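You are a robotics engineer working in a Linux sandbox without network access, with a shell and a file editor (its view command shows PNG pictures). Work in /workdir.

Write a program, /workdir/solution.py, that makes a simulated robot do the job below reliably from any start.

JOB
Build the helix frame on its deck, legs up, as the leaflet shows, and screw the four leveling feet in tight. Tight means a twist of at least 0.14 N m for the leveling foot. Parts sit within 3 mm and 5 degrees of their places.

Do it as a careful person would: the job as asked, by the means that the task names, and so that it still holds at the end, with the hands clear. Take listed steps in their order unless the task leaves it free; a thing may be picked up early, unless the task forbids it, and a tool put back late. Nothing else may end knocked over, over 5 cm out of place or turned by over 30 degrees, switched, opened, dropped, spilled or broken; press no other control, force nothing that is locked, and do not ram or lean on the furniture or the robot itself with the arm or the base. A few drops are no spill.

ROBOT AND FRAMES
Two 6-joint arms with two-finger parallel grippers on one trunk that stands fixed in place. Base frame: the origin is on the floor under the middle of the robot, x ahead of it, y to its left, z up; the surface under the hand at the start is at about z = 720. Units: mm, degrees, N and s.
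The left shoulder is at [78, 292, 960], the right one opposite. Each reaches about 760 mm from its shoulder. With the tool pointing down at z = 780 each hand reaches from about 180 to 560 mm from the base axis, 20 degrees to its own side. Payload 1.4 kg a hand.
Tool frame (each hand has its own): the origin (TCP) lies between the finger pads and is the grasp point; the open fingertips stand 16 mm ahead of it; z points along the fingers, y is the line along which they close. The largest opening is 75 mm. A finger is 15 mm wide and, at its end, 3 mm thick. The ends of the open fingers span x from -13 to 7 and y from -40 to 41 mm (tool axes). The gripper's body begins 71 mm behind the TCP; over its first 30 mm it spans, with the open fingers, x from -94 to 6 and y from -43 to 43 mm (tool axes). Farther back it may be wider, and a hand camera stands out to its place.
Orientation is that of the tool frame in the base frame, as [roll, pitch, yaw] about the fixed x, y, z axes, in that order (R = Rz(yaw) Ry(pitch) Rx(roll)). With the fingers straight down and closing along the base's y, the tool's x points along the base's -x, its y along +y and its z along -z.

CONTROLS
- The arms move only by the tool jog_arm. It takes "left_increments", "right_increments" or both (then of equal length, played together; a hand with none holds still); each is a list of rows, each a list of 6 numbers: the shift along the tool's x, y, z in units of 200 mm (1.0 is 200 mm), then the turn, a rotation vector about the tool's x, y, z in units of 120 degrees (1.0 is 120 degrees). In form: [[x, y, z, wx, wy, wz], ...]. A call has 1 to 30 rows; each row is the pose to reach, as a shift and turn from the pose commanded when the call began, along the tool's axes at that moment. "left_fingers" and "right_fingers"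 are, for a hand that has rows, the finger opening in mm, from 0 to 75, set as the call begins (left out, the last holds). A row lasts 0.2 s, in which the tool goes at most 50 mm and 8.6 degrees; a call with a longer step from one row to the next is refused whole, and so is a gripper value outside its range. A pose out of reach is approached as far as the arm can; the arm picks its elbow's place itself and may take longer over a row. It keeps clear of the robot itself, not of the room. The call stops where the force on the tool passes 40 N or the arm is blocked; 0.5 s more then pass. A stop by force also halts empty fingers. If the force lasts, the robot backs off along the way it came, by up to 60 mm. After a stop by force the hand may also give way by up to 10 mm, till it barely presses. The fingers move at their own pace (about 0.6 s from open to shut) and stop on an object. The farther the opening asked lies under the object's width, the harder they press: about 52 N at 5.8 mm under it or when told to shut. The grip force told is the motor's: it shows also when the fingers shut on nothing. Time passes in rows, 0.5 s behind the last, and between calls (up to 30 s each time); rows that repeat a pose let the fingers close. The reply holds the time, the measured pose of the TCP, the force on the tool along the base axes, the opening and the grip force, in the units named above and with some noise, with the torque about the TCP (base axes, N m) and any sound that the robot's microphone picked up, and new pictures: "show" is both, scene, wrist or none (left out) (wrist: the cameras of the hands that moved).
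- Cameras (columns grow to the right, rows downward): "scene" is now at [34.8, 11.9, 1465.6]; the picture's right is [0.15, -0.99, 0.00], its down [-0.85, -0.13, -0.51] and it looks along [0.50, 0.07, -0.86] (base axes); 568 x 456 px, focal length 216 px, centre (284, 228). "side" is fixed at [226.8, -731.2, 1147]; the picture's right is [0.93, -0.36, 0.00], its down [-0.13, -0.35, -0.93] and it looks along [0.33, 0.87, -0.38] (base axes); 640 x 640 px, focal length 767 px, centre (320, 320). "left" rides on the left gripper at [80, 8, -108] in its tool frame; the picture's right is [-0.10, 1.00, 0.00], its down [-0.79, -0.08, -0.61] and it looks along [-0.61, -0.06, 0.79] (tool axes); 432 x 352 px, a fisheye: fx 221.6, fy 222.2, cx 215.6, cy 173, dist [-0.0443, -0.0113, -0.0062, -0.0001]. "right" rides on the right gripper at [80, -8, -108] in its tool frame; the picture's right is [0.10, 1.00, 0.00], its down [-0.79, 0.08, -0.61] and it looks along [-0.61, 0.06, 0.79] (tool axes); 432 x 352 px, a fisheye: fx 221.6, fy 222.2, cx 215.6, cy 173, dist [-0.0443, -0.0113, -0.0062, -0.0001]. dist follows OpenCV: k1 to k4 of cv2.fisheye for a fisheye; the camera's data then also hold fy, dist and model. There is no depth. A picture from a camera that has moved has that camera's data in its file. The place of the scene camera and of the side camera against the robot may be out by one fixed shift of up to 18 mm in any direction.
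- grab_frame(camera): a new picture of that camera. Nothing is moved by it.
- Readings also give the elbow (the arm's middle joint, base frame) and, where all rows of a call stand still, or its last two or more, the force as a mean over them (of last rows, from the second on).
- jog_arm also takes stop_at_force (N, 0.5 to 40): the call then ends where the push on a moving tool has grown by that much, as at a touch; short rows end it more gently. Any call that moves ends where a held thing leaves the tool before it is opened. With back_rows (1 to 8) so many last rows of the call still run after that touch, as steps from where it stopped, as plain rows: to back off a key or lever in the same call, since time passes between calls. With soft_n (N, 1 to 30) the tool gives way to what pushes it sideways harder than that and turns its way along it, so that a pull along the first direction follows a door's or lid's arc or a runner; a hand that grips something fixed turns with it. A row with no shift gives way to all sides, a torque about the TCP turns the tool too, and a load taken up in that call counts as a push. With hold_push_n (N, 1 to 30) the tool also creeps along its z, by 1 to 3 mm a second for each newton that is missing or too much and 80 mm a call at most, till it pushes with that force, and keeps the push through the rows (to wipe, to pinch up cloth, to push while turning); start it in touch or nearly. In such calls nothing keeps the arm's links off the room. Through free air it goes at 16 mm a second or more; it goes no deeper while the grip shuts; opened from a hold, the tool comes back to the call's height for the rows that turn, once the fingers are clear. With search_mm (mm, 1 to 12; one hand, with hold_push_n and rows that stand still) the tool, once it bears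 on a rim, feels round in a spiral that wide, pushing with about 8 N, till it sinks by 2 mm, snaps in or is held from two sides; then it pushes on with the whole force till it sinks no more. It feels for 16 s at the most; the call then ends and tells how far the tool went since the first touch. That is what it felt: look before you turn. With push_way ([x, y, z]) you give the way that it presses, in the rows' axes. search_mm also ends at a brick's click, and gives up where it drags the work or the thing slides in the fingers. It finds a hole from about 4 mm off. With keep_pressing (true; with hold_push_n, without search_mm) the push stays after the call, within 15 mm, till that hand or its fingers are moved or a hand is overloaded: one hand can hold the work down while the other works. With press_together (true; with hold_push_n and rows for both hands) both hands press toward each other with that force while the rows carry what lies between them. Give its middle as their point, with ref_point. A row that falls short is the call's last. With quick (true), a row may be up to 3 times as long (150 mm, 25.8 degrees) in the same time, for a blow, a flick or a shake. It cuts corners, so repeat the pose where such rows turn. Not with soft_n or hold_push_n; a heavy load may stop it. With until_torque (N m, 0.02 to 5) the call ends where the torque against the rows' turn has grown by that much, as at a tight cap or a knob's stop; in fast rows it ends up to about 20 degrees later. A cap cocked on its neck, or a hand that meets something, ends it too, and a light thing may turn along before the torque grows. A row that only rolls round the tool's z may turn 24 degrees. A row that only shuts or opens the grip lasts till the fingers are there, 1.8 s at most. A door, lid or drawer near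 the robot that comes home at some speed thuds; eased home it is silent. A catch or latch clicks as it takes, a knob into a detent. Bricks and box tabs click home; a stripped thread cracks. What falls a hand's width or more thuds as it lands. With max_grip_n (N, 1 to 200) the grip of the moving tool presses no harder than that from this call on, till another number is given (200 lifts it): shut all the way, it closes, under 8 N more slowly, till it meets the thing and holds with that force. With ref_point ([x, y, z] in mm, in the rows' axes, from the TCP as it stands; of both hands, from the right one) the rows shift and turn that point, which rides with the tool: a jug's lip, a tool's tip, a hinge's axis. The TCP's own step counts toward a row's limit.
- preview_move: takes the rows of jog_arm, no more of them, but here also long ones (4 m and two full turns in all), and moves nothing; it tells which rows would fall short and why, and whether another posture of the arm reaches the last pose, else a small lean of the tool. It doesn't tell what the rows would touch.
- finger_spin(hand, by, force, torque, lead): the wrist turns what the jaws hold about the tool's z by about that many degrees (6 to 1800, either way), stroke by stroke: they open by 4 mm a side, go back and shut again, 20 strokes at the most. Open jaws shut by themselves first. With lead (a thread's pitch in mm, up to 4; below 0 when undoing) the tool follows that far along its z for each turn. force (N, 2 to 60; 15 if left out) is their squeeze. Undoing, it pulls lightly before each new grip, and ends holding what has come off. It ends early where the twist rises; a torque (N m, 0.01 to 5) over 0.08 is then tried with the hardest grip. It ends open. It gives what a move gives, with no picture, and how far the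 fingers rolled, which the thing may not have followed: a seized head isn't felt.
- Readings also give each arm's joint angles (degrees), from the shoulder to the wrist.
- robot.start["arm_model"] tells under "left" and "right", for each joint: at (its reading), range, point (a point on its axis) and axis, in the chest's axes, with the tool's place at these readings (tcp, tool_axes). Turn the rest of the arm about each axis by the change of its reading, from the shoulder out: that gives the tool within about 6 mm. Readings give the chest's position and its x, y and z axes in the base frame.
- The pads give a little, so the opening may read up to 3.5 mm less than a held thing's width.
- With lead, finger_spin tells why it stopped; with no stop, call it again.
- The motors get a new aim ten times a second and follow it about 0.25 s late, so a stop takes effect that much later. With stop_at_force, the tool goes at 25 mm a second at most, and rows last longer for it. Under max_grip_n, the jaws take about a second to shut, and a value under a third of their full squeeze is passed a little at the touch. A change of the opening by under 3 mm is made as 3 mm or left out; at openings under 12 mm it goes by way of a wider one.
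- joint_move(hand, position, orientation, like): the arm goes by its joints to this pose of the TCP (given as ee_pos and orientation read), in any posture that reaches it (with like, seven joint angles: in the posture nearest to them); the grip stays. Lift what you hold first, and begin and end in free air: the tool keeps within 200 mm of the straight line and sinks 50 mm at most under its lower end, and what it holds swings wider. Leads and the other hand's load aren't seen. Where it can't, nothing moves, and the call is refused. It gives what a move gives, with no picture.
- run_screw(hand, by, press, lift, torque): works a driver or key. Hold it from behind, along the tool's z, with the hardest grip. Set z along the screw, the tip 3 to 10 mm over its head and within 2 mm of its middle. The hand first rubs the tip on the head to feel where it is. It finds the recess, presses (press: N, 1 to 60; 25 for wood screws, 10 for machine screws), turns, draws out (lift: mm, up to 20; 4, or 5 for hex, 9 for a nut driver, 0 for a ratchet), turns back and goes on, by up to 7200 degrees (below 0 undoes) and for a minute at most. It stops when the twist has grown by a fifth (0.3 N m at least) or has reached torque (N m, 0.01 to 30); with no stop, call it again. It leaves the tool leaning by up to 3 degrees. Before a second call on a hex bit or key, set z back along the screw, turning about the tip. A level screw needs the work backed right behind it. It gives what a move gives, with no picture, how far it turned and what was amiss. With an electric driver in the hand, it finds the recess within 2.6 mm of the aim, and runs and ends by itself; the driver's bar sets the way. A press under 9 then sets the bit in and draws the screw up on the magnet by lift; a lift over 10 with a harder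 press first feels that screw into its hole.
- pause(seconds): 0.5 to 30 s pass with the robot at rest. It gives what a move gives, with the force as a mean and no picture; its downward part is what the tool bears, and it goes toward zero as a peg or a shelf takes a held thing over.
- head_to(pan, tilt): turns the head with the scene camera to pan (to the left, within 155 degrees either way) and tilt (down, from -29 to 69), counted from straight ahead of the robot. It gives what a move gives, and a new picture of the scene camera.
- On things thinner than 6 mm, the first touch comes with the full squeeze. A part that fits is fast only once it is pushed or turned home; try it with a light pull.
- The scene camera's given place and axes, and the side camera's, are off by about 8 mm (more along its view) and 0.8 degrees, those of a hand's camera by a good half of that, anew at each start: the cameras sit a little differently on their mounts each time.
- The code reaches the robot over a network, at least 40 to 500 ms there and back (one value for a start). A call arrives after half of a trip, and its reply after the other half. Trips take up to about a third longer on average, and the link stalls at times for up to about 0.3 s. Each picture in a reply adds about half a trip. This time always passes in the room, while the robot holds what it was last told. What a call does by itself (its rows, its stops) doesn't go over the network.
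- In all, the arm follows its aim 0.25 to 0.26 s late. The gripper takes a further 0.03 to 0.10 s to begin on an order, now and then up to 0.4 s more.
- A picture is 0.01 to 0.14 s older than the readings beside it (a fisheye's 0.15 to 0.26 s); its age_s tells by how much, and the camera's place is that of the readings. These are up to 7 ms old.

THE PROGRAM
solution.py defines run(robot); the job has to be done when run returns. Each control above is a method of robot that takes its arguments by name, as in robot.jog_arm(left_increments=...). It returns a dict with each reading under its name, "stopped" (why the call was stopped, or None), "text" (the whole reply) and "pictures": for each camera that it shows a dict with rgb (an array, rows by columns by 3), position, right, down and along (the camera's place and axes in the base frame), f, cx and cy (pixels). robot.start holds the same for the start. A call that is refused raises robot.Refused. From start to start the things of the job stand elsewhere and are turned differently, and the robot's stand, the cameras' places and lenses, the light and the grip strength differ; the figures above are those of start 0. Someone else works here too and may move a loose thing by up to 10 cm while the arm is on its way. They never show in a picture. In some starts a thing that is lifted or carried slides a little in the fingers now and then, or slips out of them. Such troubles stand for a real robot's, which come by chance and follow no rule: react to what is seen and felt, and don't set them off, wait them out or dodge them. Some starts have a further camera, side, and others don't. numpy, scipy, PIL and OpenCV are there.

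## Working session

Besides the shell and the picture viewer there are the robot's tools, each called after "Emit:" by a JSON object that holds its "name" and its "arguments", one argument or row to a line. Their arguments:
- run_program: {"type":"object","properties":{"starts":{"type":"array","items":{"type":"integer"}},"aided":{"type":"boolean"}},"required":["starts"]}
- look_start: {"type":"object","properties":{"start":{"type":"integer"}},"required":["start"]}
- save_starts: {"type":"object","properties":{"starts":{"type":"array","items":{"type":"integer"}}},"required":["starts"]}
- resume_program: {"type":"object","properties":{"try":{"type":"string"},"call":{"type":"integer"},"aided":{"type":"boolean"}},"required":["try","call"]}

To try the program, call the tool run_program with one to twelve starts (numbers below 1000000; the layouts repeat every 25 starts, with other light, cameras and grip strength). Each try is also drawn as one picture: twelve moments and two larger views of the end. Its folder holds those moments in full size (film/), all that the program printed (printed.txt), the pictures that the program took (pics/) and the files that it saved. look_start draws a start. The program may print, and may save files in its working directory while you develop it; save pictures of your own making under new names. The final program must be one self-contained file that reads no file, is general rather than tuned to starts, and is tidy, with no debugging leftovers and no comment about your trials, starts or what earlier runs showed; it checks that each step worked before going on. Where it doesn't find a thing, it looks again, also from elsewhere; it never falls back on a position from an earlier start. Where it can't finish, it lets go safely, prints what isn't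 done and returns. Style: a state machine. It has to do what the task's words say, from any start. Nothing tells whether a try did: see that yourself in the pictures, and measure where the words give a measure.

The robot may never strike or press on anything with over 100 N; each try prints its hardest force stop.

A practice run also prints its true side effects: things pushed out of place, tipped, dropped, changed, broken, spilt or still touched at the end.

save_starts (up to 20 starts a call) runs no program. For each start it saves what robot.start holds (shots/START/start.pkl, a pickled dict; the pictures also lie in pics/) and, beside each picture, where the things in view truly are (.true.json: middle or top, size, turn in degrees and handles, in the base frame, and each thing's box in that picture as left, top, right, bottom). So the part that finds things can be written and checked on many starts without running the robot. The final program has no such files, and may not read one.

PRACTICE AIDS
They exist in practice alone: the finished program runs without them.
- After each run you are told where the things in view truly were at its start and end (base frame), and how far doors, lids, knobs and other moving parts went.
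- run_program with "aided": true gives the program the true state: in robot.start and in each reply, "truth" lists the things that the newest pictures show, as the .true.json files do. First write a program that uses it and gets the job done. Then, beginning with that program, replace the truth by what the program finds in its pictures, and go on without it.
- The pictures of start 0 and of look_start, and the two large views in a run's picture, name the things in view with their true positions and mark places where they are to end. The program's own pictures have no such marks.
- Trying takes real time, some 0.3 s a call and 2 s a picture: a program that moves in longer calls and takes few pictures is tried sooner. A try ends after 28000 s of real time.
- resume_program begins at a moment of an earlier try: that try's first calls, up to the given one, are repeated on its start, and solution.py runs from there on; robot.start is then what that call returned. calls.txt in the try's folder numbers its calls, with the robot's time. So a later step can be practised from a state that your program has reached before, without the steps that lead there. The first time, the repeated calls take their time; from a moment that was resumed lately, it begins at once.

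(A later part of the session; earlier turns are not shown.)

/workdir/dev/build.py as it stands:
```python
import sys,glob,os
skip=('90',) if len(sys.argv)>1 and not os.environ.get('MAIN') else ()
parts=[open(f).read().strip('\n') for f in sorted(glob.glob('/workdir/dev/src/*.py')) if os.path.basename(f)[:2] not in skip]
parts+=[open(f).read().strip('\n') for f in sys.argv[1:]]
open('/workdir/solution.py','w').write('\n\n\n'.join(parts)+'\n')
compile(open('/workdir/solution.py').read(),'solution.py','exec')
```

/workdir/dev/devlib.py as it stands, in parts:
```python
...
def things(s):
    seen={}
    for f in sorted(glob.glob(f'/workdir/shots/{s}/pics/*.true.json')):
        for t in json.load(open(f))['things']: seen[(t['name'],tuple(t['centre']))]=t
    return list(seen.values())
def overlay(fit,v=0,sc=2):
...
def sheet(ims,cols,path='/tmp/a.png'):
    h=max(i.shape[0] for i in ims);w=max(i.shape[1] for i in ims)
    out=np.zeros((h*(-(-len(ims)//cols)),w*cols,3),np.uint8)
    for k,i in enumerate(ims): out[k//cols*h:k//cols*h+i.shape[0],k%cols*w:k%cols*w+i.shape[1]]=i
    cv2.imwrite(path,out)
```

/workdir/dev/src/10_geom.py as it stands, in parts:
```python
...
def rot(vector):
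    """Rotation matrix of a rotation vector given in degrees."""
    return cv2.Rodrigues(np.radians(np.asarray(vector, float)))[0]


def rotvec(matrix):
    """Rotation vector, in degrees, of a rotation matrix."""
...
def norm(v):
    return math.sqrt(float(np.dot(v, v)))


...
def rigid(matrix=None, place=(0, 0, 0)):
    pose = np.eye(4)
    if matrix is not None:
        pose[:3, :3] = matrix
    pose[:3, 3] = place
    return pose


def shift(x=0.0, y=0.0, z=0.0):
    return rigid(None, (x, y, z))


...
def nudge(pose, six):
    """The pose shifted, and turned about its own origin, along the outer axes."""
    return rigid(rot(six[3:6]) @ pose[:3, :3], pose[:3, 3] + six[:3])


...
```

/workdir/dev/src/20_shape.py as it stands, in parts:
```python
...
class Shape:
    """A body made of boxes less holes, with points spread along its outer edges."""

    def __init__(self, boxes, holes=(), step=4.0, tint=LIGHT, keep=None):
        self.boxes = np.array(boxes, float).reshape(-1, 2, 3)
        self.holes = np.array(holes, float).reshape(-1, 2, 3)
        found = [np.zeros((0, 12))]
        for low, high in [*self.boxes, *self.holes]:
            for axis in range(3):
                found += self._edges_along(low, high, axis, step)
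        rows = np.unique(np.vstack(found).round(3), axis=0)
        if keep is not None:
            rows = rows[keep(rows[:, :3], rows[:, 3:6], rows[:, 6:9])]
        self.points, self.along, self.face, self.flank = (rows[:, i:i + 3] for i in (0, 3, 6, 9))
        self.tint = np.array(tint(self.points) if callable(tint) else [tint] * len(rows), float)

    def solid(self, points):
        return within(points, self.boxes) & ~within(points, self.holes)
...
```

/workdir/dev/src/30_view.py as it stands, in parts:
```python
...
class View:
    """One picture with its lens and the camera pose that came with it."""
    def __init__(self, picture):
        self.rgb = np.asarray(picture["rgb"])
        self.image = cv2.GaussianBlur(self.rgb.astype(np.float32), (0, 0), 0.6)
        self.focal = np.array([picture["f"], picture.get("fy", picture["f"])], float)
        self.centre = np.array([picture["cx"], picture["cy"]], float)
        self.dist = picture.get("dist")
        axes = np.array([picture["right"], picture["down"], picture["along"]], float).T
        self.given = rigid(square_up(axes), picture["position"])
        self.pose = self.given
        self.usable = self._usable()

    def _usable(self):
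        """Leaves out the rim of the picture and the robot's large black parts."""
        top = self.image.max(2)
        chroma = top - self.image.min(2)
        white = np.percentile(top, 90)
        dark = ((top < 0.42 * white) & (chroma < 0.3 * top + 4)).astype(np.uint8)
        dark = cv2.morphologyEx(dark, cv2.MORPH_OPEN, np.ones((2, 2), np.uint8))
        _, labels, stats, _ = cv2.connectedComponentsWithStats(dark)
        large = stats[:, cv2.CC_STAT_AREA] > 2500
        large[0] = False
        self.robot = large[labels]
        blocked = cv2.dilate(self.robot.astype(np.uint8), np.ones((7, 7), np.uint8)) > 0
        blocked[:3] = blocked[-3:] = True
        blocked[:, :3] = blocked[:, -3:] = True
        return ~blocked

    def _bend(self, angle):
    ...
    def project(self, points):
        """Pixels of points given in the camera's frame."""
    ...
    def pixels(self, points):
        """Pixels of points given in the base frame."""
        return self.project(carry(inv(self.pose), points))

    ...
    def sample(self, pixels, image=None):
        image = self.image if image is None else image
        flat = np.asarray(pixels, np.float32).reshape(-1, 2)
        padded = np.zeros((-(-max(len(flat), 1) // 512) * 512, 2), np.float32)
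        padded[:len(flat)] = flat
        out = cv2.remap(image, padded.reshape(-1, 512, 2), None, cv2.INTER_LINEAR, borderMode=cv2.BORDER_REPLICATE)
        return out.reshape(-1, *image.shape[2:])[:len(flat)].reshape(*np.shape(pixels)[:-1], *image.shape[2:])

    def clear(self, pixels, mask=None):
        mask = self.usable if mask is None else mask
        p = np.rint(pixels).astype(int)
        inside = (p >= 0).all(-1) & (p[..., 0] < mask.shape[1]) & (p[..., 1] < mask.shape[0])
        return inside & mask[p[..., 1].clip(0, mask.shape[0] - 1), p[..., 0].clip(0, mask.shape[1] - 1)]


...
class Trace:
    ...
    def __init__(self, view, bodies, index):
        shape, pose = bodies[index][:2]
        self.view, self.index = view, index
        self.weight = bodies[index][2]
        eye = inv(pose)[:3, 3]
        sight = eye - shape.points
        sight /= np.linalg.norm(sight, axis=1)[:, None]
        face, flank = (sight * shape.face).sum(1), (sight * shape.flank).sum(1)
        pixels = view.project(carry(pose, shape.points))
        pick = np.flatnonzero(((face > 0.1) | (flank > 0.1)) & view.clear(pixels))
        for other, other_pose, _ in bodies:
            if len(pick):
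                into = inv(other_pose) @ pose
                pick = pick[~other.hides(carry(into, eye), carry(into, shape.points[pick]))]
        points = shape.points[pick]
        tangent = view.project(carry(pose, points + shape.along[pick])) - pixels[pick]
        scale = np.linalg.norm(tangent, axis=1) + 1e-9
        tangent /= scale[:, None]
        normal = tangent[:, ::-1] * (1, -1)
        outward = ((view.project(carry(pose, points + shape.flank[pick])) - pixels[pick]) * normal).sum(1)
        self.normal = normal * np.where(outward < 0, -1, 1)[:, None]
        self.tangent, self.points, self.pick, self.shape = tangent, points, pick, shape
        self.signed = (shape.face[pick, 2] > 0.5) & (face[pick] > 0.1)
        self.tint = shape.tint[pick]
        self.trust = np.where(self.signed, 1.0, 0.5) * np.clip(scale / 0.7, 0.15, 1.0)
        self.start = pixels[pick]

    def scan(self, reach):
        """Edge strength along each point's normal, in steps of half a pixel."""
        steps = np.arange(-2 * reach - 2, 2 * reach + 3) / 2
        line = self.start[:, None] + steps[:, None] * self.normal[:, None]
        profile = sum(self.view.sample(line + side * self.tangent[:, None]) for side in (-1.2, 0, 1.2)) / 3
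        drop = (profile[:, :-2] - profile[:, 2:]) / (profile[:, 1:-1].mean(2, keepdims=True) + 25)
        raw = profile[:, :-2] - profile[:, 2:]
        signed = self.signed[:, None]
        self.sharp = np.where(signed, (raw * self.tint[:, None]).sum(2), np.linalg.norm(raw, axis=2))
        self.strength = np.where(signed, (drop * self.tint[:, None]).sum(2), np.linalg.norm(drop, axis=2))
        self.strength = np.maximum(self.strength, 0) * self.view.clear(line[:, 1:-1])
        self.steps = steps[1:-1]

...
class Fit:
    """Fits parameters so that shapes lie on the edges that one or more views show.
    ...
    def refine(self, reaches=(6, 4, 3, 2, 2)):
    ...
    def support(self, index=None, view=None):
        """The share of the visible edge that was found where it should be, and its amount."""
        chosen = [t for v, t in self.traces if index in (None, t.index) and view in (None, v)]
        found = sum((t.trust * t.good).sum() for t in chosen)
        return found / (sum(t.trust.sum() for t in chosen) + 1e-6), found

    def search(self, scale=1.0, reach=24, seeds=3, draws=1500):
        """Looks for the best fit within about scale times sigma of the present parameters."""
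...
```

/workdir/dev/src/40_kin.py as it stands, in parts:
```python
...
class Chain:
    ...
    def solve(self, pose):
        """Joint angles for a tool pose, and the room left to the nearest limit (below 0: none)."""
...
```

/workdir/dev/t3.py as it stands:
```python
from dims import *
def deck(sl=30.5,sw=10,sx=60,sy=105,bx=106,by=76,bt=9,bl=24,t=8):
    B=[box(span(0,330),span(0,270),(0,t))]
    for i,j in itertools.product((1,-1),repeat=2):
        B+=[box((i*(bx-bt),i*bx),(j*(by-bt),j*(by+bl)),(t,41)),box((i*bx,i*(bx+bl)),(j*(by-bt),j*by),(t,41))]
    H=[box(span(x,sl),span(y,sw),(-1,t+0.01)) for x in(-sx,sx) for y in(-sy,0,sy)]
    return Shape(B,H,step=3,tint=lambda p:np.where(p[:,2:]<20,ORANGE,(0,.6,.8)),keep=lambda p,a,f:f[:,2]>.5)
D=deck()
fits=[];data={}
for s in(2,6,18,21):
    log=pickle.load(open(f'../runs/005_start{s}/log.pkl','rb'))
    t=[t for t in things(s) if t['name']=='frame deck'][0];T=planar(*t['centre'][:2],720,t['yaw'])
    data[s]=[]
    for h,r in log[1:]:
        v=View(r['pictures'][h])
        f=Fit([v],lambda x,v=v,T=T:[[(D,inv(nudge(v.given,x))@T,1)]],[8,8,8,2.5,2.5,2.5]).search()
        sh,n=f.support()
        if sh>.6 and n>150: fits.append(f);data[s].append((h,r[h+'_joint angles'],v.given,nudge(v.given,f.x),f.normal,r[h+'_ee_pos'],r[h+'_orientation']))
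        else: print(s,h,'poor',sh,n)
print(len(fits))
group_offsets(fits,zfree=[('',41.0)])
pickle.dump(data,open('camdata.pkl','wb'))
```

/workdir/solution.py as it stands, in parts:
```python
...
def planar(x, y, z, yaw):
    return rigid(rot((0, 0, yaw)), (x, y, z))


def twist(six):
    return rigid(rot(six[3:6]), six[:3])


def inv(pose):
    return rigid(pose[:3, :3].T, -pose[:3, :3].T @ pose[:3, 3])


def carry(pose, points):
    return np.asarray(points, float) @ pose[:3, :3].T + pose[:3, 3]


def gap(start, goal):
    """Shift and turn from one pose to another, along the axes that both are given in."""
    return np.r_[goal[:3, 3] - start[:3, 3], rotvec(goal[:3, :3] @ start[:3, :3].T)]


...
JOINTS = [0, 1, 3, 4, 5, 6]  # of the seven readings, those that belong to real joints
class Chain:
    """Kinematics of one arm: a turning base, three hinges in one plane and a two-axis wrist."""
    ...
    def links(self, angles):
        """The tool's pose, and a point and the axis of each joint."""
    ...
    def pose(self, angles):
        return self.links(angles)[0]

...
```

```bash
cd /workdir/dev
sed -i 's/sl=30.5,sw=10,sx=60,sy=105,bx=106,by=76,bt=9,bl=24,t=8/sl=30.4,sw=9.4,sx=60,sy=105,bx=105.5,by=75.5,bt=9,bl=23.5,t=9/' t3.py; python3 t3.py | tr '\n' ' ' | sed 's/np.float64//g'; cat > t4.py <<'EOF'
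from devlib import *
from scipy.optimize import least_squares
data=pickle.load(open('camdata.pkl','rb'))
def grav(K,q):
    T,P,A=K.links(q)
    ms=[(1.5,(P[1]+P[2])/2,2),(1.0,(P[2]+P[3])/2,3),(0.45,P[3]*.5+P[4]*.5,4),(0.4,P[5],5),(0.6,carry(T,(-44,0,-85)),6)]
    return np.array([sum(m*np.cross(c-P[j],(0,0,-9.81))@A[j]/1000 for m,c,n in ms if n>j) for j in range(6)])
for s in data:
    d=pickle.load(open(f'../shots/{s}/start.pkl','rb'))
    t=[t for t in things(s) if t['name']=='frame deck'][0];T=planar(*t['centre'][:2],720,t['yaw'])
    for h in('left','right'):
        K=Chain(d['arm_model'][h],np.array(d['chest position']))
        rows=[x for x in data[s] if x[0]==h]
        Q=[np.array(x[1])[JOINTS] for x in rows];G=[grav(K,q) for q in Q]
        for mode in(0,1):
            def errs(p):
                out=[]
                for x,q,g in zip(rows,Q,G):
                    cam=inv(K.pose(q))@x[2]
                    pred=K.pose(q+p[:6]+mode*p[15:21]*g)@cam@twist(p[6:12])
                    meas=T@planar(p[12],p[13],0,p[14])@inv(T)@x[3]
                    out.append(gap(pred,meas))
                return np.array(out)
            sig=np.r_[[2]*6,[3]*3,[.4]*3,.4,.4,.3,[1]*6]
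            r=least_squares(lambda p:np.r_[(errs(p)/[1,1,1,.2,.2,.2]).ravel(),p/sig],np.zeros(21))
            e=errs(r.x)
            if mode==0:print(s,h,'rms',np.sqrt((e**2).mean(0)),'q',r.x[:6])
            else: print('    g rms',np.sqrt((e**2).mean(0)),'q',r.x[:6],'cam',r.x[6:12],'c',r.x[16:20])
print(G[0])
EOF
python3 t4.py
```

```text
18 left poor 0.999999992713494 137.23998893358242 111 ('', 'x', (44.8), 1, (9.0)) ->44.81 n=1043 ('', 'x', (75.2), -1, (9.0)) ->75.16 n=942 ('', 'x', (96.5), -1, (41.0)) ->96.52 n=2355 ('', 'x', (105.5), 1, (41.0)) ->105.48 n=1660 ('', 'x', (129.0), 1, (41.0)) ->128.93 n=544 ('', 'x', (165.0), 1, (9.0)) ->165.03 n=8427 ('', 'y', (4.7), -1, (9.0)) ->4.62 n=2763 ('', 'y', (66.5), -1, (41.0)) ->66.56 n=2319 ('', 'y', (75.5), 1, (41.0)) ->75.46 n=1661 ('', 'y', (99.0), 1, (41.0)) ->98.84 n=524 ('', 'y', (100.3), 1, (9.0)) ->100.35 n=2547 ('', 'y', (109.7), -1, (9.0)) ->109.54 n=2322 ('', 'y', (135.0), 1, (9.0)) ->135.07 n=11620 ('', 'z', (41.0), 1, 0) ->40.93 n=9065 2 left rms [0.65 0.74 1.11 0.32 0.19 0.25] q [ 1.12 -0.03  0.43 -1.19  2.44 -1.29]
    g rms [0.6  0.65 0.85 0.27 0.17 0.25] q [ 1.13 -1.14 -0.03 -1.11  2.41 -1.29] cam [ 3.02 -2.86  1.88 -0.03  0.37  0.21] c [0.1  0.07 0.56 0.16]
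2 right rms [2.89 3.98 1.63 0.26 0.26 0.22] q [-0.27  1.45 -1.93  3.97  2.23 -1.64]
    g rms [2.76 3.99 1.26 0.28 0.24 0.21] q [-0.31  1.78 -5.53  4.02  2.31 -1.71] cam [ 2.59 -4.65 11.2   0.06 -0.09 -0.25] c [-0.04  0.72  0.28  0.02]
6 left rms [1.89 3.3  1.01 0.24 0.27 0.24] q [-1.81  1.6  -2.66  4.81 -1.76 -0.92]
    g rms [1.58 3.23 1.22 0.22 0.2  0.24] q [-1.85  1.34 -2.11  4.78 -1.71 -1.05] cam [-0.44 -5.74  4.52 -0.09 -0.35 -0.21] c [ 0.03 -0.19  1.42  0.19]
6 right rms [0.46 1.08 1.01 0.27 0.31 0.23] q [-0.85 -0.36  0.93 -0.51 -1.62  1.32]
    g rms [0.28 0.93 0.6  0.21 0.2  0.23] q [-0.86 -1.43  0.68 -0.26 -1.63  1.37] cam [ 1.47  1.45  3.01 -0.36 -0.06 -0.06] c [ 0.09 -0.01  0.96  0.38]
18 left rms [1.16 1.59 0.57 0.29 0.2  0.21] q [-0.66  0.72 -0.89  2.17  0.83  1.3 ]
    g rms [1.03 1.54 0.55 0.27 0.15 0.21] q [-0.67  0.92 -1.98  2.16  0.86  1.27] cam [ 2.01 -3.64 -0.84  0.26  0.07 -0.11] c [-0.03  0.2   0.51 -0.36]
18 right rms [0.75 1.07 0.74 0.35 0.24 0.22] q [-0.47  0.42 -0.15  0.71  0.17  1.36]
    g rms [0.78 0.95 0.77 0.24 0.11 0.22] q [-0.53 -0.62 -1.44  0.97  0.16  1.34] cam [ -0.41  -4.62 -10.15  -0.69   0.08   0.16] c [0.09 0.22 0.66 0.73]
21 left rms [0.77 0.63 1.15 0.24 0.17 0.2 ] q [ 0.19  0.15  0.48 -0.88  0.74  0.94]
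    g rms [0.67 0.52 0.74 0.19 0.16 0.2 ] q [ 0.2  -1.13  0.27 -0.85  0.71  0.98] cam [-1.13 -2.96  2.86  0.36  0.02  0.02] c [0.11 0.04 0.45 0.15]
21 right rms [1.79 2.33 1.49 0.39 0.27 0.28] q [-0.41  0.61 -0.44  2.3   0.27 -2.54]
    g rms [1.76 2.31 1.21 0.36 0.26 0.28] q [-0.42  0.47 -3.7   2.53  0.18 -2.55] cam [ 1.37  4.05 -1.   -0.2  -0.27 -0.41] c [0.01 0.64 0.11 0.73]
[ 0.    9.57  4.58 -0.12  0.16  0.  ]
```

```bash
cd /workdir/dev; cat > t5.py <<'EOF'
from devlib import *
data=pickle.load(open('camdata.pkl','rb'))
for s in data:
    d=pickle.load(open(f'../shots/{s}/start.pkl','rb'))
    for h in('left','right'):
        K=Chain(d['arm_model'][h],np.array(d['chest position']))
        rows=[x for x in data[s] if x[0]==h]
        C=[inv(K.pose(np.array(x[1])[JOINTS]))@x[2] for x in rows]
        g=np.array([gap(C[0],c) for c in C]);print(s,h,np.mean([c[:3,3] for c in C],0),g.std(0),rotvec(C[0][:3,:3]))
        if (s,h)==(2,'right'):
            for x in rows: print('   ',np.array(x[1])[JOINTS],gap(x[2],x[3]))
EOF
python3 t5.py
```

```text
2 left [  79.7     7.94 -107.66] [0.3  0.26 0.23 0.05 0.06 0.04] [-28.43 -31.42  91.72]
2 right [  79.9    -8.12 -107.86] [0.25 0.17 0.2  0.03 0.05 0.05] [-30.55 -27.65  81.13]
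    [ 36.8  39.7  74.7  72.8  74.  -17.4] [ 9.15  0.41 -2.33 -3.88  0.71  1.84]
    [ 32.7  10.8 122.6  16.4  68.9  -5.9] [ 8.94  1.25 -7.09 -4.59  0.92  0.5 ]
    [ 40.7  15.8 110.3  44.1 104.5 -63. ] [12.41 -0.43 -3.86 -4.53  1.29  0.94]
    [ 37.9  27.9  97.4  57.8 105.6  23.9] [11.13 -4.3  -3.43 -4.42  1.56  1.82]
    [ 24.   18.7 106.   44.4  90.5  38.1] [ 6.73 -1.29 -9.1  -4.31  2.37  1.43]
    [42.3 33.4 88.4 50.6 95.5 34.4] [11.09 -5.21 -7.82 -4.81  1.18  1.27]
    [ 46.3  33.9  94.9  46.8 106.4 -42.1] [13.98 -1.7  -2.65 -4.81  1.03  1.27]
    [29.2 33.4 90.8 50.7 75.5 -1.8] [ 8.12  0.63 -4.36 -4.08  1.34  1.58]
    [ 49.8  39.3  72.2  69.4 105.7 -10.9] [14.5  -2.81 -2.04 -4.7   0.58  1.46]
    [ 32.3   0.4 130.2  23.6 101.4  41.9] [  9.57  -4.62 -11.33  -4.84   2.02   0.75]
    [  1.8  22.5  99.3  57.8 108.7  -6. ] [ 6.23  2.31 -1.24 -2.29  3.33  1.48]
    [-10.2  22.9  97.2  60.3  78.7 -28.4] [ 5.17  8.09 -2.66 -1.86  3.12  1.58]
    [  1.7   0.1 123.8  42.   89.7   9.8] [ 5.47  2.07 -6.   -2.64  3.39  0.94]
    [-12.3  13.5 108.8  55.1  73.5 -31.5] [ 6.39  9.54 -2.47 -1.69  3.03  1.57]
6 left [  80.01    7.79 -107.84] [0.17 0.35 0.19 0.04 0.05 0.05] [-28.47 -31.26  91.65]
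6 right [  79.63   -7.83 -107.69] [0.17 0.14 0.23 0.04 0.06 0.04] [-30.57 -27.67  81.07]
18 left [  79.91    7.64 -107.65] [0.22 0.26 0.15 0.04 0.03 0.05] [-28.43 -31.34  91.76]
18 right [  79.42   -7.42 -107.08] [0.26 0.22 0.22 0.04 0.03 0.05] [-30.62 -27.71  80.96]
21 left [  79.85    7.99 -107.72] [0.35 0.25 0.17 0.03 0.04 0.05] [-28.41 -31.32  91.83]
21 right [  79.5    -7.77 -107.61] [0.18 0.24 0.23 0.03 0.05 0.03] [-30.58 -27.76  81.12]
```

```bash
cd /workdir/dev; cat > t4.py <<'EOF'
from devlib import *
from scipy.optimize import least_squares
data=pickle.load(open('camdata.pkl','rb'))
def grav(K,q):
    T,P,A=K.links(q)
    ms=[(1.5,(P[1]+P[2])/2,2),(1.0,(P[2]+P[3])/2,3),(0.45,P[3]*.5+P[4]*.5,4),(0.4,P[5],5),(0.6,carry(T,(-44,0,-85)),6)]
    return np.array([sum(m*np.cross(c-P[j],(0,0,-9.81))@A[j]/1000 for m,c,n in ms if n>j) for j in range(6)])
for s in data:
    d=pickle.load(open(f'../shots/{s}/start.pkl','rb'))
    t=[t for t in things(s) if t['name']=='frame deck'][0];T=planar(*t['centre'][:2],720,t['yaw'])
    for h in('left','right'):
        K=Chain(d['arm_model'][h],np.array(d['chest position']))
        rows=[x for x in data[s] if x[0]==h]
        Q=[np.array(x[1])[JOINTS] for x in rows];G=[grav(K,q) for q in Q]
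        E=np.array([gap(K.pose(q),x[3]@inv(x[2])@K.pose(q)) for x,q in zip(rows,Q)])
        print(s,h,'tcp err mean',E.mean(0),'sd',E.std(0))
        for mode in(0,):
            def errs(p):
                out=[]
                for x,q,g in zip(rows,Q,G):
                    cam=inv(K.pose(q))@x[2]
                    pred=shift(*p[21:24])@K.pose(q+p[:6]+p[15:21]*g)@cam@twist(p[6:12])
                    meas=T@planar(p[12],p[13],0,p[14])@inv(T)@x[3]
                    out.append(gap(pred,meas))
                return np.array(out)
            sig=np.r_[[2]*6,[3]*3,[.4]*3,.4,.4,.3,[1,.1,.2,1,1,1],[20]*3]
            r=least_squares(lambda p:np.r_[(errs(p)/[1,1,1,.2,.2,.2]).ravel(),p/sig],np.zeros(24))
            e=errs(r.x)
            print('    rms',np.sqrt((e**2).mean(0)),'q',r.x[:6],'cam',r.x[6:12],'c',r.x[16:20],'base',r.x[21:])
EOF
python3 t4.py
```

```text
2 left tcp err mean [ 2.65  0.61 -3.4   1.68 -2.36 -1.69] sd [2.82 3.4  1.6  0.64 0.63 0.53]
    rms [0.57 0.72 0.83 0.27 0.16 0.25] q [ 0.82 -0.7  -0.51 -0.78  2.42 -1.4 ] cam [ 2.82 -3.14  2.08 -0.03  0.34  0.2 ] c [0.09 0.04 0.63 0.09] base [-3.02 -0.49 -0.58]
2 right tcp err mean [ 5.29 -4.57 -9.82 -3.82  1.85  1.32] sd [4.23 6.29 3.29 1.12 0.98 0.38]
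    rms [0.71 0.64 0.41 0.21 0.18 0.22] q [ 0.06 -1.6   0.91  3.19  2.35 -1.45] cam [ 1.67 -4.42  7.21 -0.02 -0.12 -0.24] c [0.1  0.01 0.88 0.39] base [16.76  7.65 -3.92]
6 left tcp err mean [ 1.22  8.07 -4.02  0.09  3.94 -0.12] sd [1.71 6.4  2.35 1.33 0.52 0.4 ]
    rms [0.77 1.65 0.76 0.2  0.2  0.24] q [-0.67 -1.    1.29  2.51 -1.82 -0.61] cam [ 0.59 -2.22  1.48 -0.13 -0.16 -0.12] c [ 0.1  -0.01  0.77  0.44] base [16.48  0.74  2.34]
6 right tcp err mean [ 0.81  0.72  0.31  1.55  0.51 -1.44] sd [2.94 1.93 1.78 0.39 0.69 0.63]
    rms [0.27 0.91 0.61 0.21 0.2  0.23] q [-0.36 -1.44  0.68 -0.22 -1.63  1.41] cam [ 1.52  1.5   2.97 -0.36 -0.07 -0.07] c [ 0.09 -0.01  0.96  0.38] base [ 2.75 -3.46 -0.28]
18 left tcp err mean [ 1.    9.42 -2.31  1.56  1.47  1.32] sd [3.16 3.75 2.26 0.87 0.53 0.17]
    rms [0.61 0.61 0.45 0.27 0.15 0.21] q [ 0.14 -0.33  0.28  1.44  0.84  1.29] cam [ 2.3  -3.15 -1.1   0.24  0.11 -0.1 ] c [ 0.01  0.08  0.54 -0.23] base [9.37 1.53 0.97]
18 right tcp err mean [-6.85 -6.25  4.42 -0.26  0.1  -1.54] sd [2.79 4.89 3.44 0.55 0.49 0.26]
    rms [0.66 0.76 0.75 0.23 0.11 0.22] q [-0.14 -1.   -0.21  0.77  0.17  1.39] cam [ -0.98  -5.08 -10.53  -0.7    0.06   0.18] c [0.1  0.06 0.8  0.77] base [ 4.02 -0.4   0.25]
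21 left tcp err mean [-0.44 -0.6  -6.61  0.4  -0.49  0.97] sd [1.23 1.41 1.48 0.36 0.28 0.21]
    rms [0.66 0.56 0.68 0.19 0.13 0.2 ] q [-0.07 -0.35 -0.22 -0.95  0.72  0.85] cam [-1.29 -3.4   3.19  0.36 -0.01  0.  ] c [0.08 0.07 0.45 0.09] base [-3.12 -0.11  2.15]
21 right tcp err mean [ 0.7  -3.78  3.66 -1.47  1.64  2.59] sd [2.33 4.71 3.13 1.08 0.66 0.25]
    rms [0.63 0.75 0.69 0.33 0.2  0.28] q [ 0.23 -1.51  0.29  2.5   0.31 -2.45] cam [-0.17  0.07 -3.43 -0.21 -0.22 -0.28] c [0.12 0.02 0.88 0.83] base [12.49  2.35 -1.54]
```

```bash
cd /workdir/dev
cat > t6.py <<'EOF'
from devlib import *
ims=[]
log=pickle.load(open('../runs/005_start21/log.pkl','rb'))
done=set()
for h,r in log[1:]:
    o=round(r[h+'_opening']/5)*5
    if h=='left' and o in(0,75) and o not in done:
        done.add(o);im=r['pictures'][h]['rgb'][110:330,60:380,::-1];print(r[h+'_opening'])
        im=(255*(im/255.)**.55).astype(np.uint8)
        ims.append(cv2.resize(im,None,fx=2.4,fy=2.4,interpolation=cv2.INTER_CUBIC))
# side profile
d=pickle.load(open('../shots/2/start.pkl','rb'))
v=View(d['pictures']['side']);K=Chain(d['arm_model']['right'],np.array(d['chest position']))
T=K.pose(np.array(d['right_joint angles'])[JOINTS])
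X,Z=np.meshgrid(np.arange(150,-170,-1/2.4),np.arange(-190,30,1/2.4))
for y in(-39,0):
    im=v.sample(v.pixels(carry(T,np.stack([X,X*0+y,Z],-1))))[:,:,::-1];im=(255*(im/255.)**.55).astype(np.uint8).copy()
    for x in range(-160,150,20): cv2.putText(im,str(x),(int((150-x)*2.4)-10,520),0,.35,(0,0,255));cv2.line(im,(int((150-x)*2.4),0),(int((150-x)*2.4),505),(200,150,150))
    for z in range(-180,30,20): cv2.putText(im,str(z),(2,int((z+190)*2.4)),0,.35,(0,0,255));cv2.line(im,(30,int((z+190)*2.4)),(800,int((z+190)*2.4)),(200,150,150))
    ims.append(im)
sheet(ims,2)
EOF
python3 t6.py
```

```text
74.8
0.0
```

View /tmp/a.png

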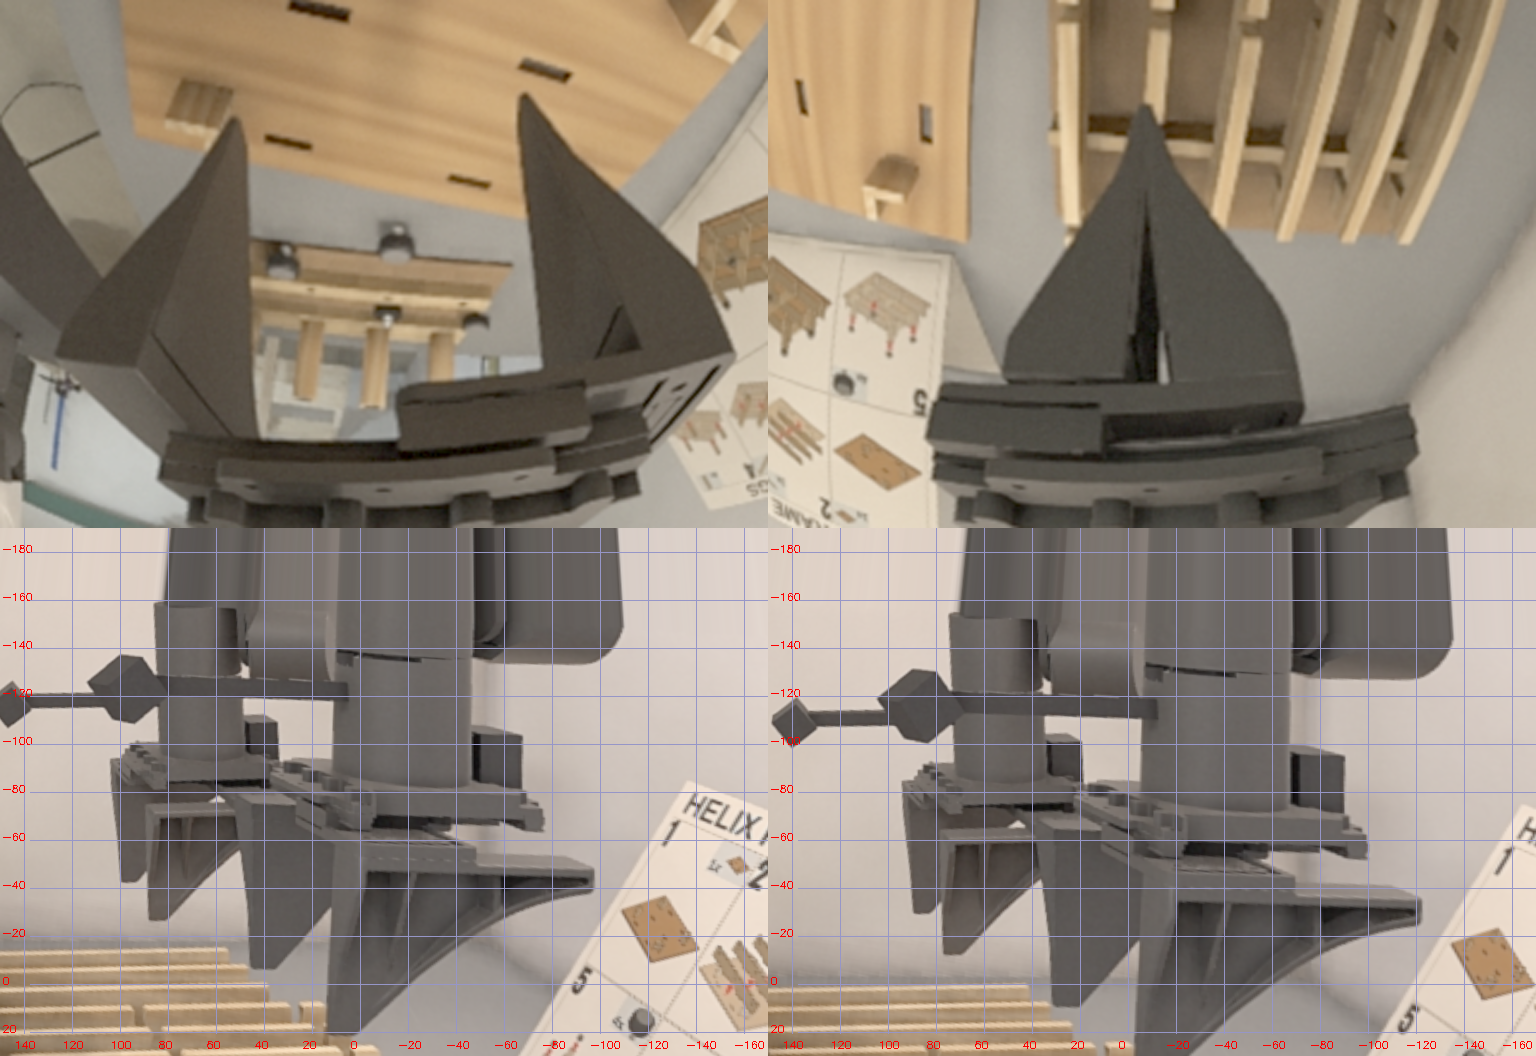

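```bash
cd /workdir/dev; python3 - <<'EOF'
import re
s=open('src/20_shape.py').read()
s=s.replace('''        self.tint = np.array(tint(self.points) if callable(tint) else [tint] * len(rows), float)
''','''        self.tint = np.array(tint(self.points) if callable(tint) else [tint] * len(rows), float)
        self.signed = self.face[:, 2] > 0.5
''')
s=s.replace('''    """A body made of boxes less holes, with points spread along its outer edges."""
''','''    """A body made of boxes less holes, with points spread along its outer edges."""

    black = False
''')
s+='''

class Outline:
    """Edge points given one by one: each on the rim of a face, with the flank pointing off it."""

    def __init__(self, points, along, face, flank, tint, black=False):
        self.points = np.asarray(points, float)
        self.along, self.face, self.flank, self.tint = (
            np.broadcast_to(np.asarray(a, float), self.points.shape) for a in (along, face, flank, tint))
        self.signed = np.ones(len(self.points), bool)
        self.black = black

    @staticmethod
    def hides(eye, points):
        return np.zeros(len(points), bool)
'''
open('src/20_shape.py','w').write(s)
s=open('src/30_view.py').read()
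s=s.replace('''        pick = np.flatnonzero(((face > 0.1) | (flank > 0.1)) & view.clear(pixels))''','''        self.mask = view.inside if shape.black else view.usable
        pick = np.flatnonzero(((face > 0.1) | (flank > 0.1)) & view.clear(pixels, self.mask))''')
s=s.replace("self.signed = (shape.face[pick, 2] > 0.5) & (face[pick] > 0.1)","self.signed = shape.signed[pick] & ((face[pick] > 0.1) | shape.black)")
s=s.replace("self.view.clear(line[:, 1:-1])","self.view.clear(line[:, 1:-1], self.mask)")
s=s.replace('''        self.usable = self._usable()
''','''        self.inside = np.zeros(self.rgb.shape[:2], bool)
        self.inside[3:-3, 3:-3] = True
        self.usable = self.inside & ~self._robot()
''')
s=s.replace('''    def _usable(self):
        """Leaves out the rim of the picture and the robot's large black parts."""''','''    def _robot(self):
        """The robot's large black parts, and the black corners of a fisheye picture."""''')
s=s.replace('''        self.robot = large[labels]
        blocked = cv2.dilate(self.robot.astype(np.uint8), np.ones((7, 7), np.uint8)) > 0
        blocked[:3] = blocked[-3:] = True
        blocked[:, :3] = blocked[:, -3:] = True
        return ~blocked
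''','''        return cv2.dilate(large[labels].astype(np.uint8), np.ones((7, 7), np.uint8)) > 0
''')
open('src/30_view.py','w').write(s)
EOF
cat > t7.py <<'EOF'
from devlib import *
sets=[]
for s in(2,6,18,21):
    log=pickle.load(open(f'../runs/005_start{s}/log.pkl','rb'))
    for h in('left','right'):
        rs=[r for hh,r in log[1:] if hh==h][:10]
        sets.append((s,h,rs))
from scipy.spatial.transform import Rotation as R
def tool(r,h): return rigid(R.from_euler('xyz',r[h+'_orientation'],degrees=True).as_matrix(),r[h+'_ee_pos'])
for h in('left','right'):
    C=[inv(tool(r,h))@View(r['pictures'][h]).given for s,hh,rs in sets if hh==h for r in rs]
    print(h,np.mean([c[:3,3] for c in C],0),np.mean([rotvec(c[:3,:3]) for c in C],0))
# backproject silhouettes of one closed and one open picture
for s,h,rs in sets[6:8]:
  done=set()
  for r in rs:
    o=r[h+'_opening']
    if round(o/5) not in(0,15) or round(o/5) in done: continue
    done.add(round(o/5))
    v=View(r['pictures'][h]);C=inv(tool(r,h))@v.given;g=v.image.max(2)
    print(s,h,o)
    for z in(17,16,14,10,5,0,-10,-20,-30,-40,-50,-55,-60):
        y=np.arange(-85,85,.25);P=np.stack([y*0+7,y,y*0+z],-1);d=v.sample(v.project(carry(inv(C),P)),g)<95
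        print(z,y[1:][d[1:]!=d[:-1]][:8],end=';')
    print()
EOF
python3 t7.py
```

```text
left [  79.94    7.8  -107.63] [-28.46 -31.34  91.74]
right [  79.62   -7.82 -107.47] [-30.59 -27.71  81.07]
21 left 74.8
17 [-75.   -59.75 -38.75  45.5   56.  ];16 [-74.5  -59.75 -38.75  46.5   56.  ];14 [-73.5  -59.5  -38.75  49.    55.25];10 [-75.   -73.5  -72.25 -56.   -39.75];5 [-77.5  -74.5  -73.25 -44.5  -33.75  38.25  41.5 ];0 [-80.5  -79.75 -75.5  -39.5  -32.    36.75  42.25];-10 [-68.75 -66.5  -64.5  -62.75 -57.5  -57.   -42.5  -29.25];-20 [-67.   -26.75  32.75  46.75];-30 [-24.25  31.25  50.75];-40 [-6.    1.    8.75 30.   55.25];-50 [-21.25  -5.25   9.25  28.75  59.25  66.5   68.75  69.75];-55 [-5.75  0.5   5.   28.   61.75 62.   64.75 66.5 ];-60 [-19.25 -19.   -10.25  -0.25   1.5   13.    20.25  27.5 ];
21 right 75.0
17 [38.5 73.5];16 [37.   73.25];14 [-71.   -70.25 -38.75 -35.75  35.25  72.5 ];10 [-74.25 -71.75 -39.5  -35.    31.    62.25  63.    68.25];5 [-79.5  -74.   -40.25 -33.75  26.5   61.75];0 [-41.   -32.75  -1.75   3.75  20.5   51.    53.25  57.25];-10 [-42.75 -31.5   14.    46.5   52.5   63.25  83.75];-20 [-47.   -30.25   7.75  21.75  26.    53.75  56.5   62.5 ];-30 [-51.25 -29.25  -0.75   1.5    6.     9.25  25.25  52.25];-40 [-56.75 -28.25 -10.    -8.5   -3.5   -1.75  17.25  58.  ];-50 [-58.5  -27.   -13.75 -11.75   5.    12.5   16.75  17.25];-55 [-59.   -26.25 -18.25 -17.75  -1.     1.    11.75  15.25];-60 [-58.75 -25.75  -6.75  -3.75  19.5   59.5   63.75  77.25];
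21 right 0.0
17 [-34.  -32.5   1.5   3. ];16 [-34.   -33.     0.5    3.25];14 [-0.5  3.5];10 [-1.5  3.5];5 [-3.25  4.5  84.  ];0 [-3.    5.25 79.  ];-10 [-4.75  7.   83.75];-20 [-9.   11.25 75.75 79.25];-30 [-13.25  15.25  24.5   27.5   73.75  77.75];-40 [-18.25  19.75];-50 [-52.   -51.   -21.    24.    71.25  81.25];-55 [-21.25  24.5   61.5   72.25];-60 [-30.   -29.5  -21.5   24.    53.75  59.    77.75  82.75];
```

```bash
cd /workdir/dev; cat > t8.py <<'EOF'
from devlib import *
from scipy.spatial.transform import Rotation as R
def tool(r,h): return rigid(R.from_euler('xyz',r[h+'_orientation'],degrees=True).as_matrix(),r[h+'_ee_pos'])
MOUNT={'left':rigid(rot((-28.46,-31.34,91.74)),(80,8,-108)),'right':rigid(rot((-30.59,-27.71,81.07)),(80,-8,-108))}
sets=[]
for s in(2,6,18,21):
    log=pickle.load(open(f'../runs/005_start{s}/log.pkl','rb'))
    for h in('left','right'): sets.append((s,h,[r for hh,r in log[1:] if hh==h][:10]))
ZO=np.array([14,10,5,0,-5,-10,-15,-20,-30,-40,-45,-50,-56.]);TO=np.interp(-ZO,[-14,-5,0,10,20,30,40,50,56],[2,3.5,4.1,5.9,10,14,19,22.5,23])
ZB=np.array([14,10,0,-10,-20,-30,-40.]);XB=np.array([-9,-12,-21,-30,-41,-55,-74.])
tip=16.
def finger(side):
    z=np.arange(13.5,-55,-1.5);t=np.interp(-z,-ZO,TO)
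    P=np.c_[z*0+7,side*t,z];A=np.gradient(P,axis=0);F=np.tile([0,side,0],(len(z),1))
    zb=np.arange(13,-38,-1.);Pb=np.c_[np.interp(-zb,-ZB,XB),zb*0,zb];Ab=np.gradient(Pb,axis=0)
    Pt=np.array([[7,side*y,tip] for y in(.6,1,1.4)])
    A=np.vstack([A,Ab,[[0,1,0]]*3]);A/=np.linalg.norm(A,axis=1)[:,None]
    face=np.vstack([np.tile([1,0,0],(len(z),1)),np.tile([0,-side,0],(len(zb),1)),[[1,0,0]]*3])
    o=Outline(np.vstack([P,Pb,Pt]),A,face,np.vstack([F,np.tile([-.7,0,.7],(len(zb),1)),[[0,0,1]]*3]),(-.7,-.55,-.4),black=True)
    o.kind=np.r_[z*0,zb*0+1,2,2,2];return o
views={(s,h):[View(r['pictures'][h]) for r in rs] for s,h,rs in sets};X={}
for it in range(8):
    FG={i:finger(i) for i in(1,-1)};acc={0:[],1:[],2:[]};fits=[]
    for s,h,rs in sets:
        O=[r[h+'_opening'] for r in rs]
        f=Fit(views[s,h],lambda x,h=h,O=O:[[(FG[i],inv(nudge(MOUNT[h],x))@shift(y=i*o/2),.2) for i in(1,-1)] for o in O],[4,4,4,.4,.4,.4],X.get((s,h)))
        f=f.search(reach=30) if it==0 else f.refine((4,3,2) if it<4 else (2,2))
        X[s,h]=f.x;fits.append(f)
        if it==7:print(s,h,f.x,f.spread,'%.2f'%f.support()[0])
        sc=f.layout(f.x)
        for v,t in f.traces:
            pose=sc[v][t.index][1];kind=t.shape.kind[t.pick]
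            dirn=np.where(kind[:,None]==1,[1,0,0],t.shape.flank[t.pick])
            d=((t.view.project(carry(pose,t.points+.1*dirn))-t.view.project(carry(pose,t.points)))*t.normal).sum(1)/.1
            for k,p,dd,r,q in zip(kind,t.points,d,t.residual,t.quality): acc[int(k)].append((p[2],dd,r,q))
    def upd(a,Z):
        a=np.array(a);B=np.array([np.interp(-a[:,0],-Z,e) for e in np.eye(len(Z))]).T*a[:,1:2];w=a[:,3]/(1+a[:,2]**2)**2
        return np.linalg.solve(B.T@(B*w[:,None])+np.eye(len(Z)),B.T@(w*a[:,2]))
    TO=TO+upd(acc[0],ZO);XB=XB+upd(acc[1],ZB)
print(TO,XB,np.mean(list(X.values()),0),np.median(np.array(acc[2])[:,2]))
pickle.dump(X,open('mounts.pkl','wb'))
ims=[overlay(fits[k],v,2.2)[220:620,120:840] for k,v in((6,0),(6,1),(5,2),(5,4))]
sheet(ims,2)
EOF
python3 t8.py
```

```text
2 left [-1.54  3.6   6.93 -0.37  0.22  0.27] [0.35 0.54 0.46 0.14 0.22 0.22] 0.67
2 right [-2.65  0.36 12.39  0.13  0.41 -0.24] [0.33 0.39 0.46 0.13 0.21 0.18] 0.68
6 left [-1.08  0.47  3.11 -0.04  0.07  0.06] [0.4  0.48 0.46 0.13 0.24 0.21] 0.77
6 right [-4.98  2.41  3.69 -0.03 -0.09  0.17] [0.39 0.33 0.44 0.14 0.21 0.16] 0.82
18 left [ 1.43  2.29  3.06 -0.27  0.1  -0.2 ] [0.43 0.49 0.51 0.13 0.24 0.23] 0.73
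18 right [ 6.88 -2.88 -3.38 -0.31  0.15  0.06] [0.41 0.52 0.54 0.14 0.23 0.2 ] 0.71
21 left [-1.25 -0.9   8.48 -0.    0.4   0.32] [0.33 0.53 0.43 0.14 0.21 0.21] 0.69
21 right [-0.5  -1.03 -1.02  0.06  0.31 -0.15] [0.35 0.48 0.46 0.14 0.2  0.18] 0.75
[ 2.29  3.    3.89  4.75  5.63  6.48  8.31 10.4  14.52 18.68 20.72 22.57 23.82] [ -8.06 -12.05 -19.93 -26.5  -32.21 -51.58 -74.23] [-0.46  0.54  4.16 -0.1   0.2   0.04] -0.4062890379964641
```

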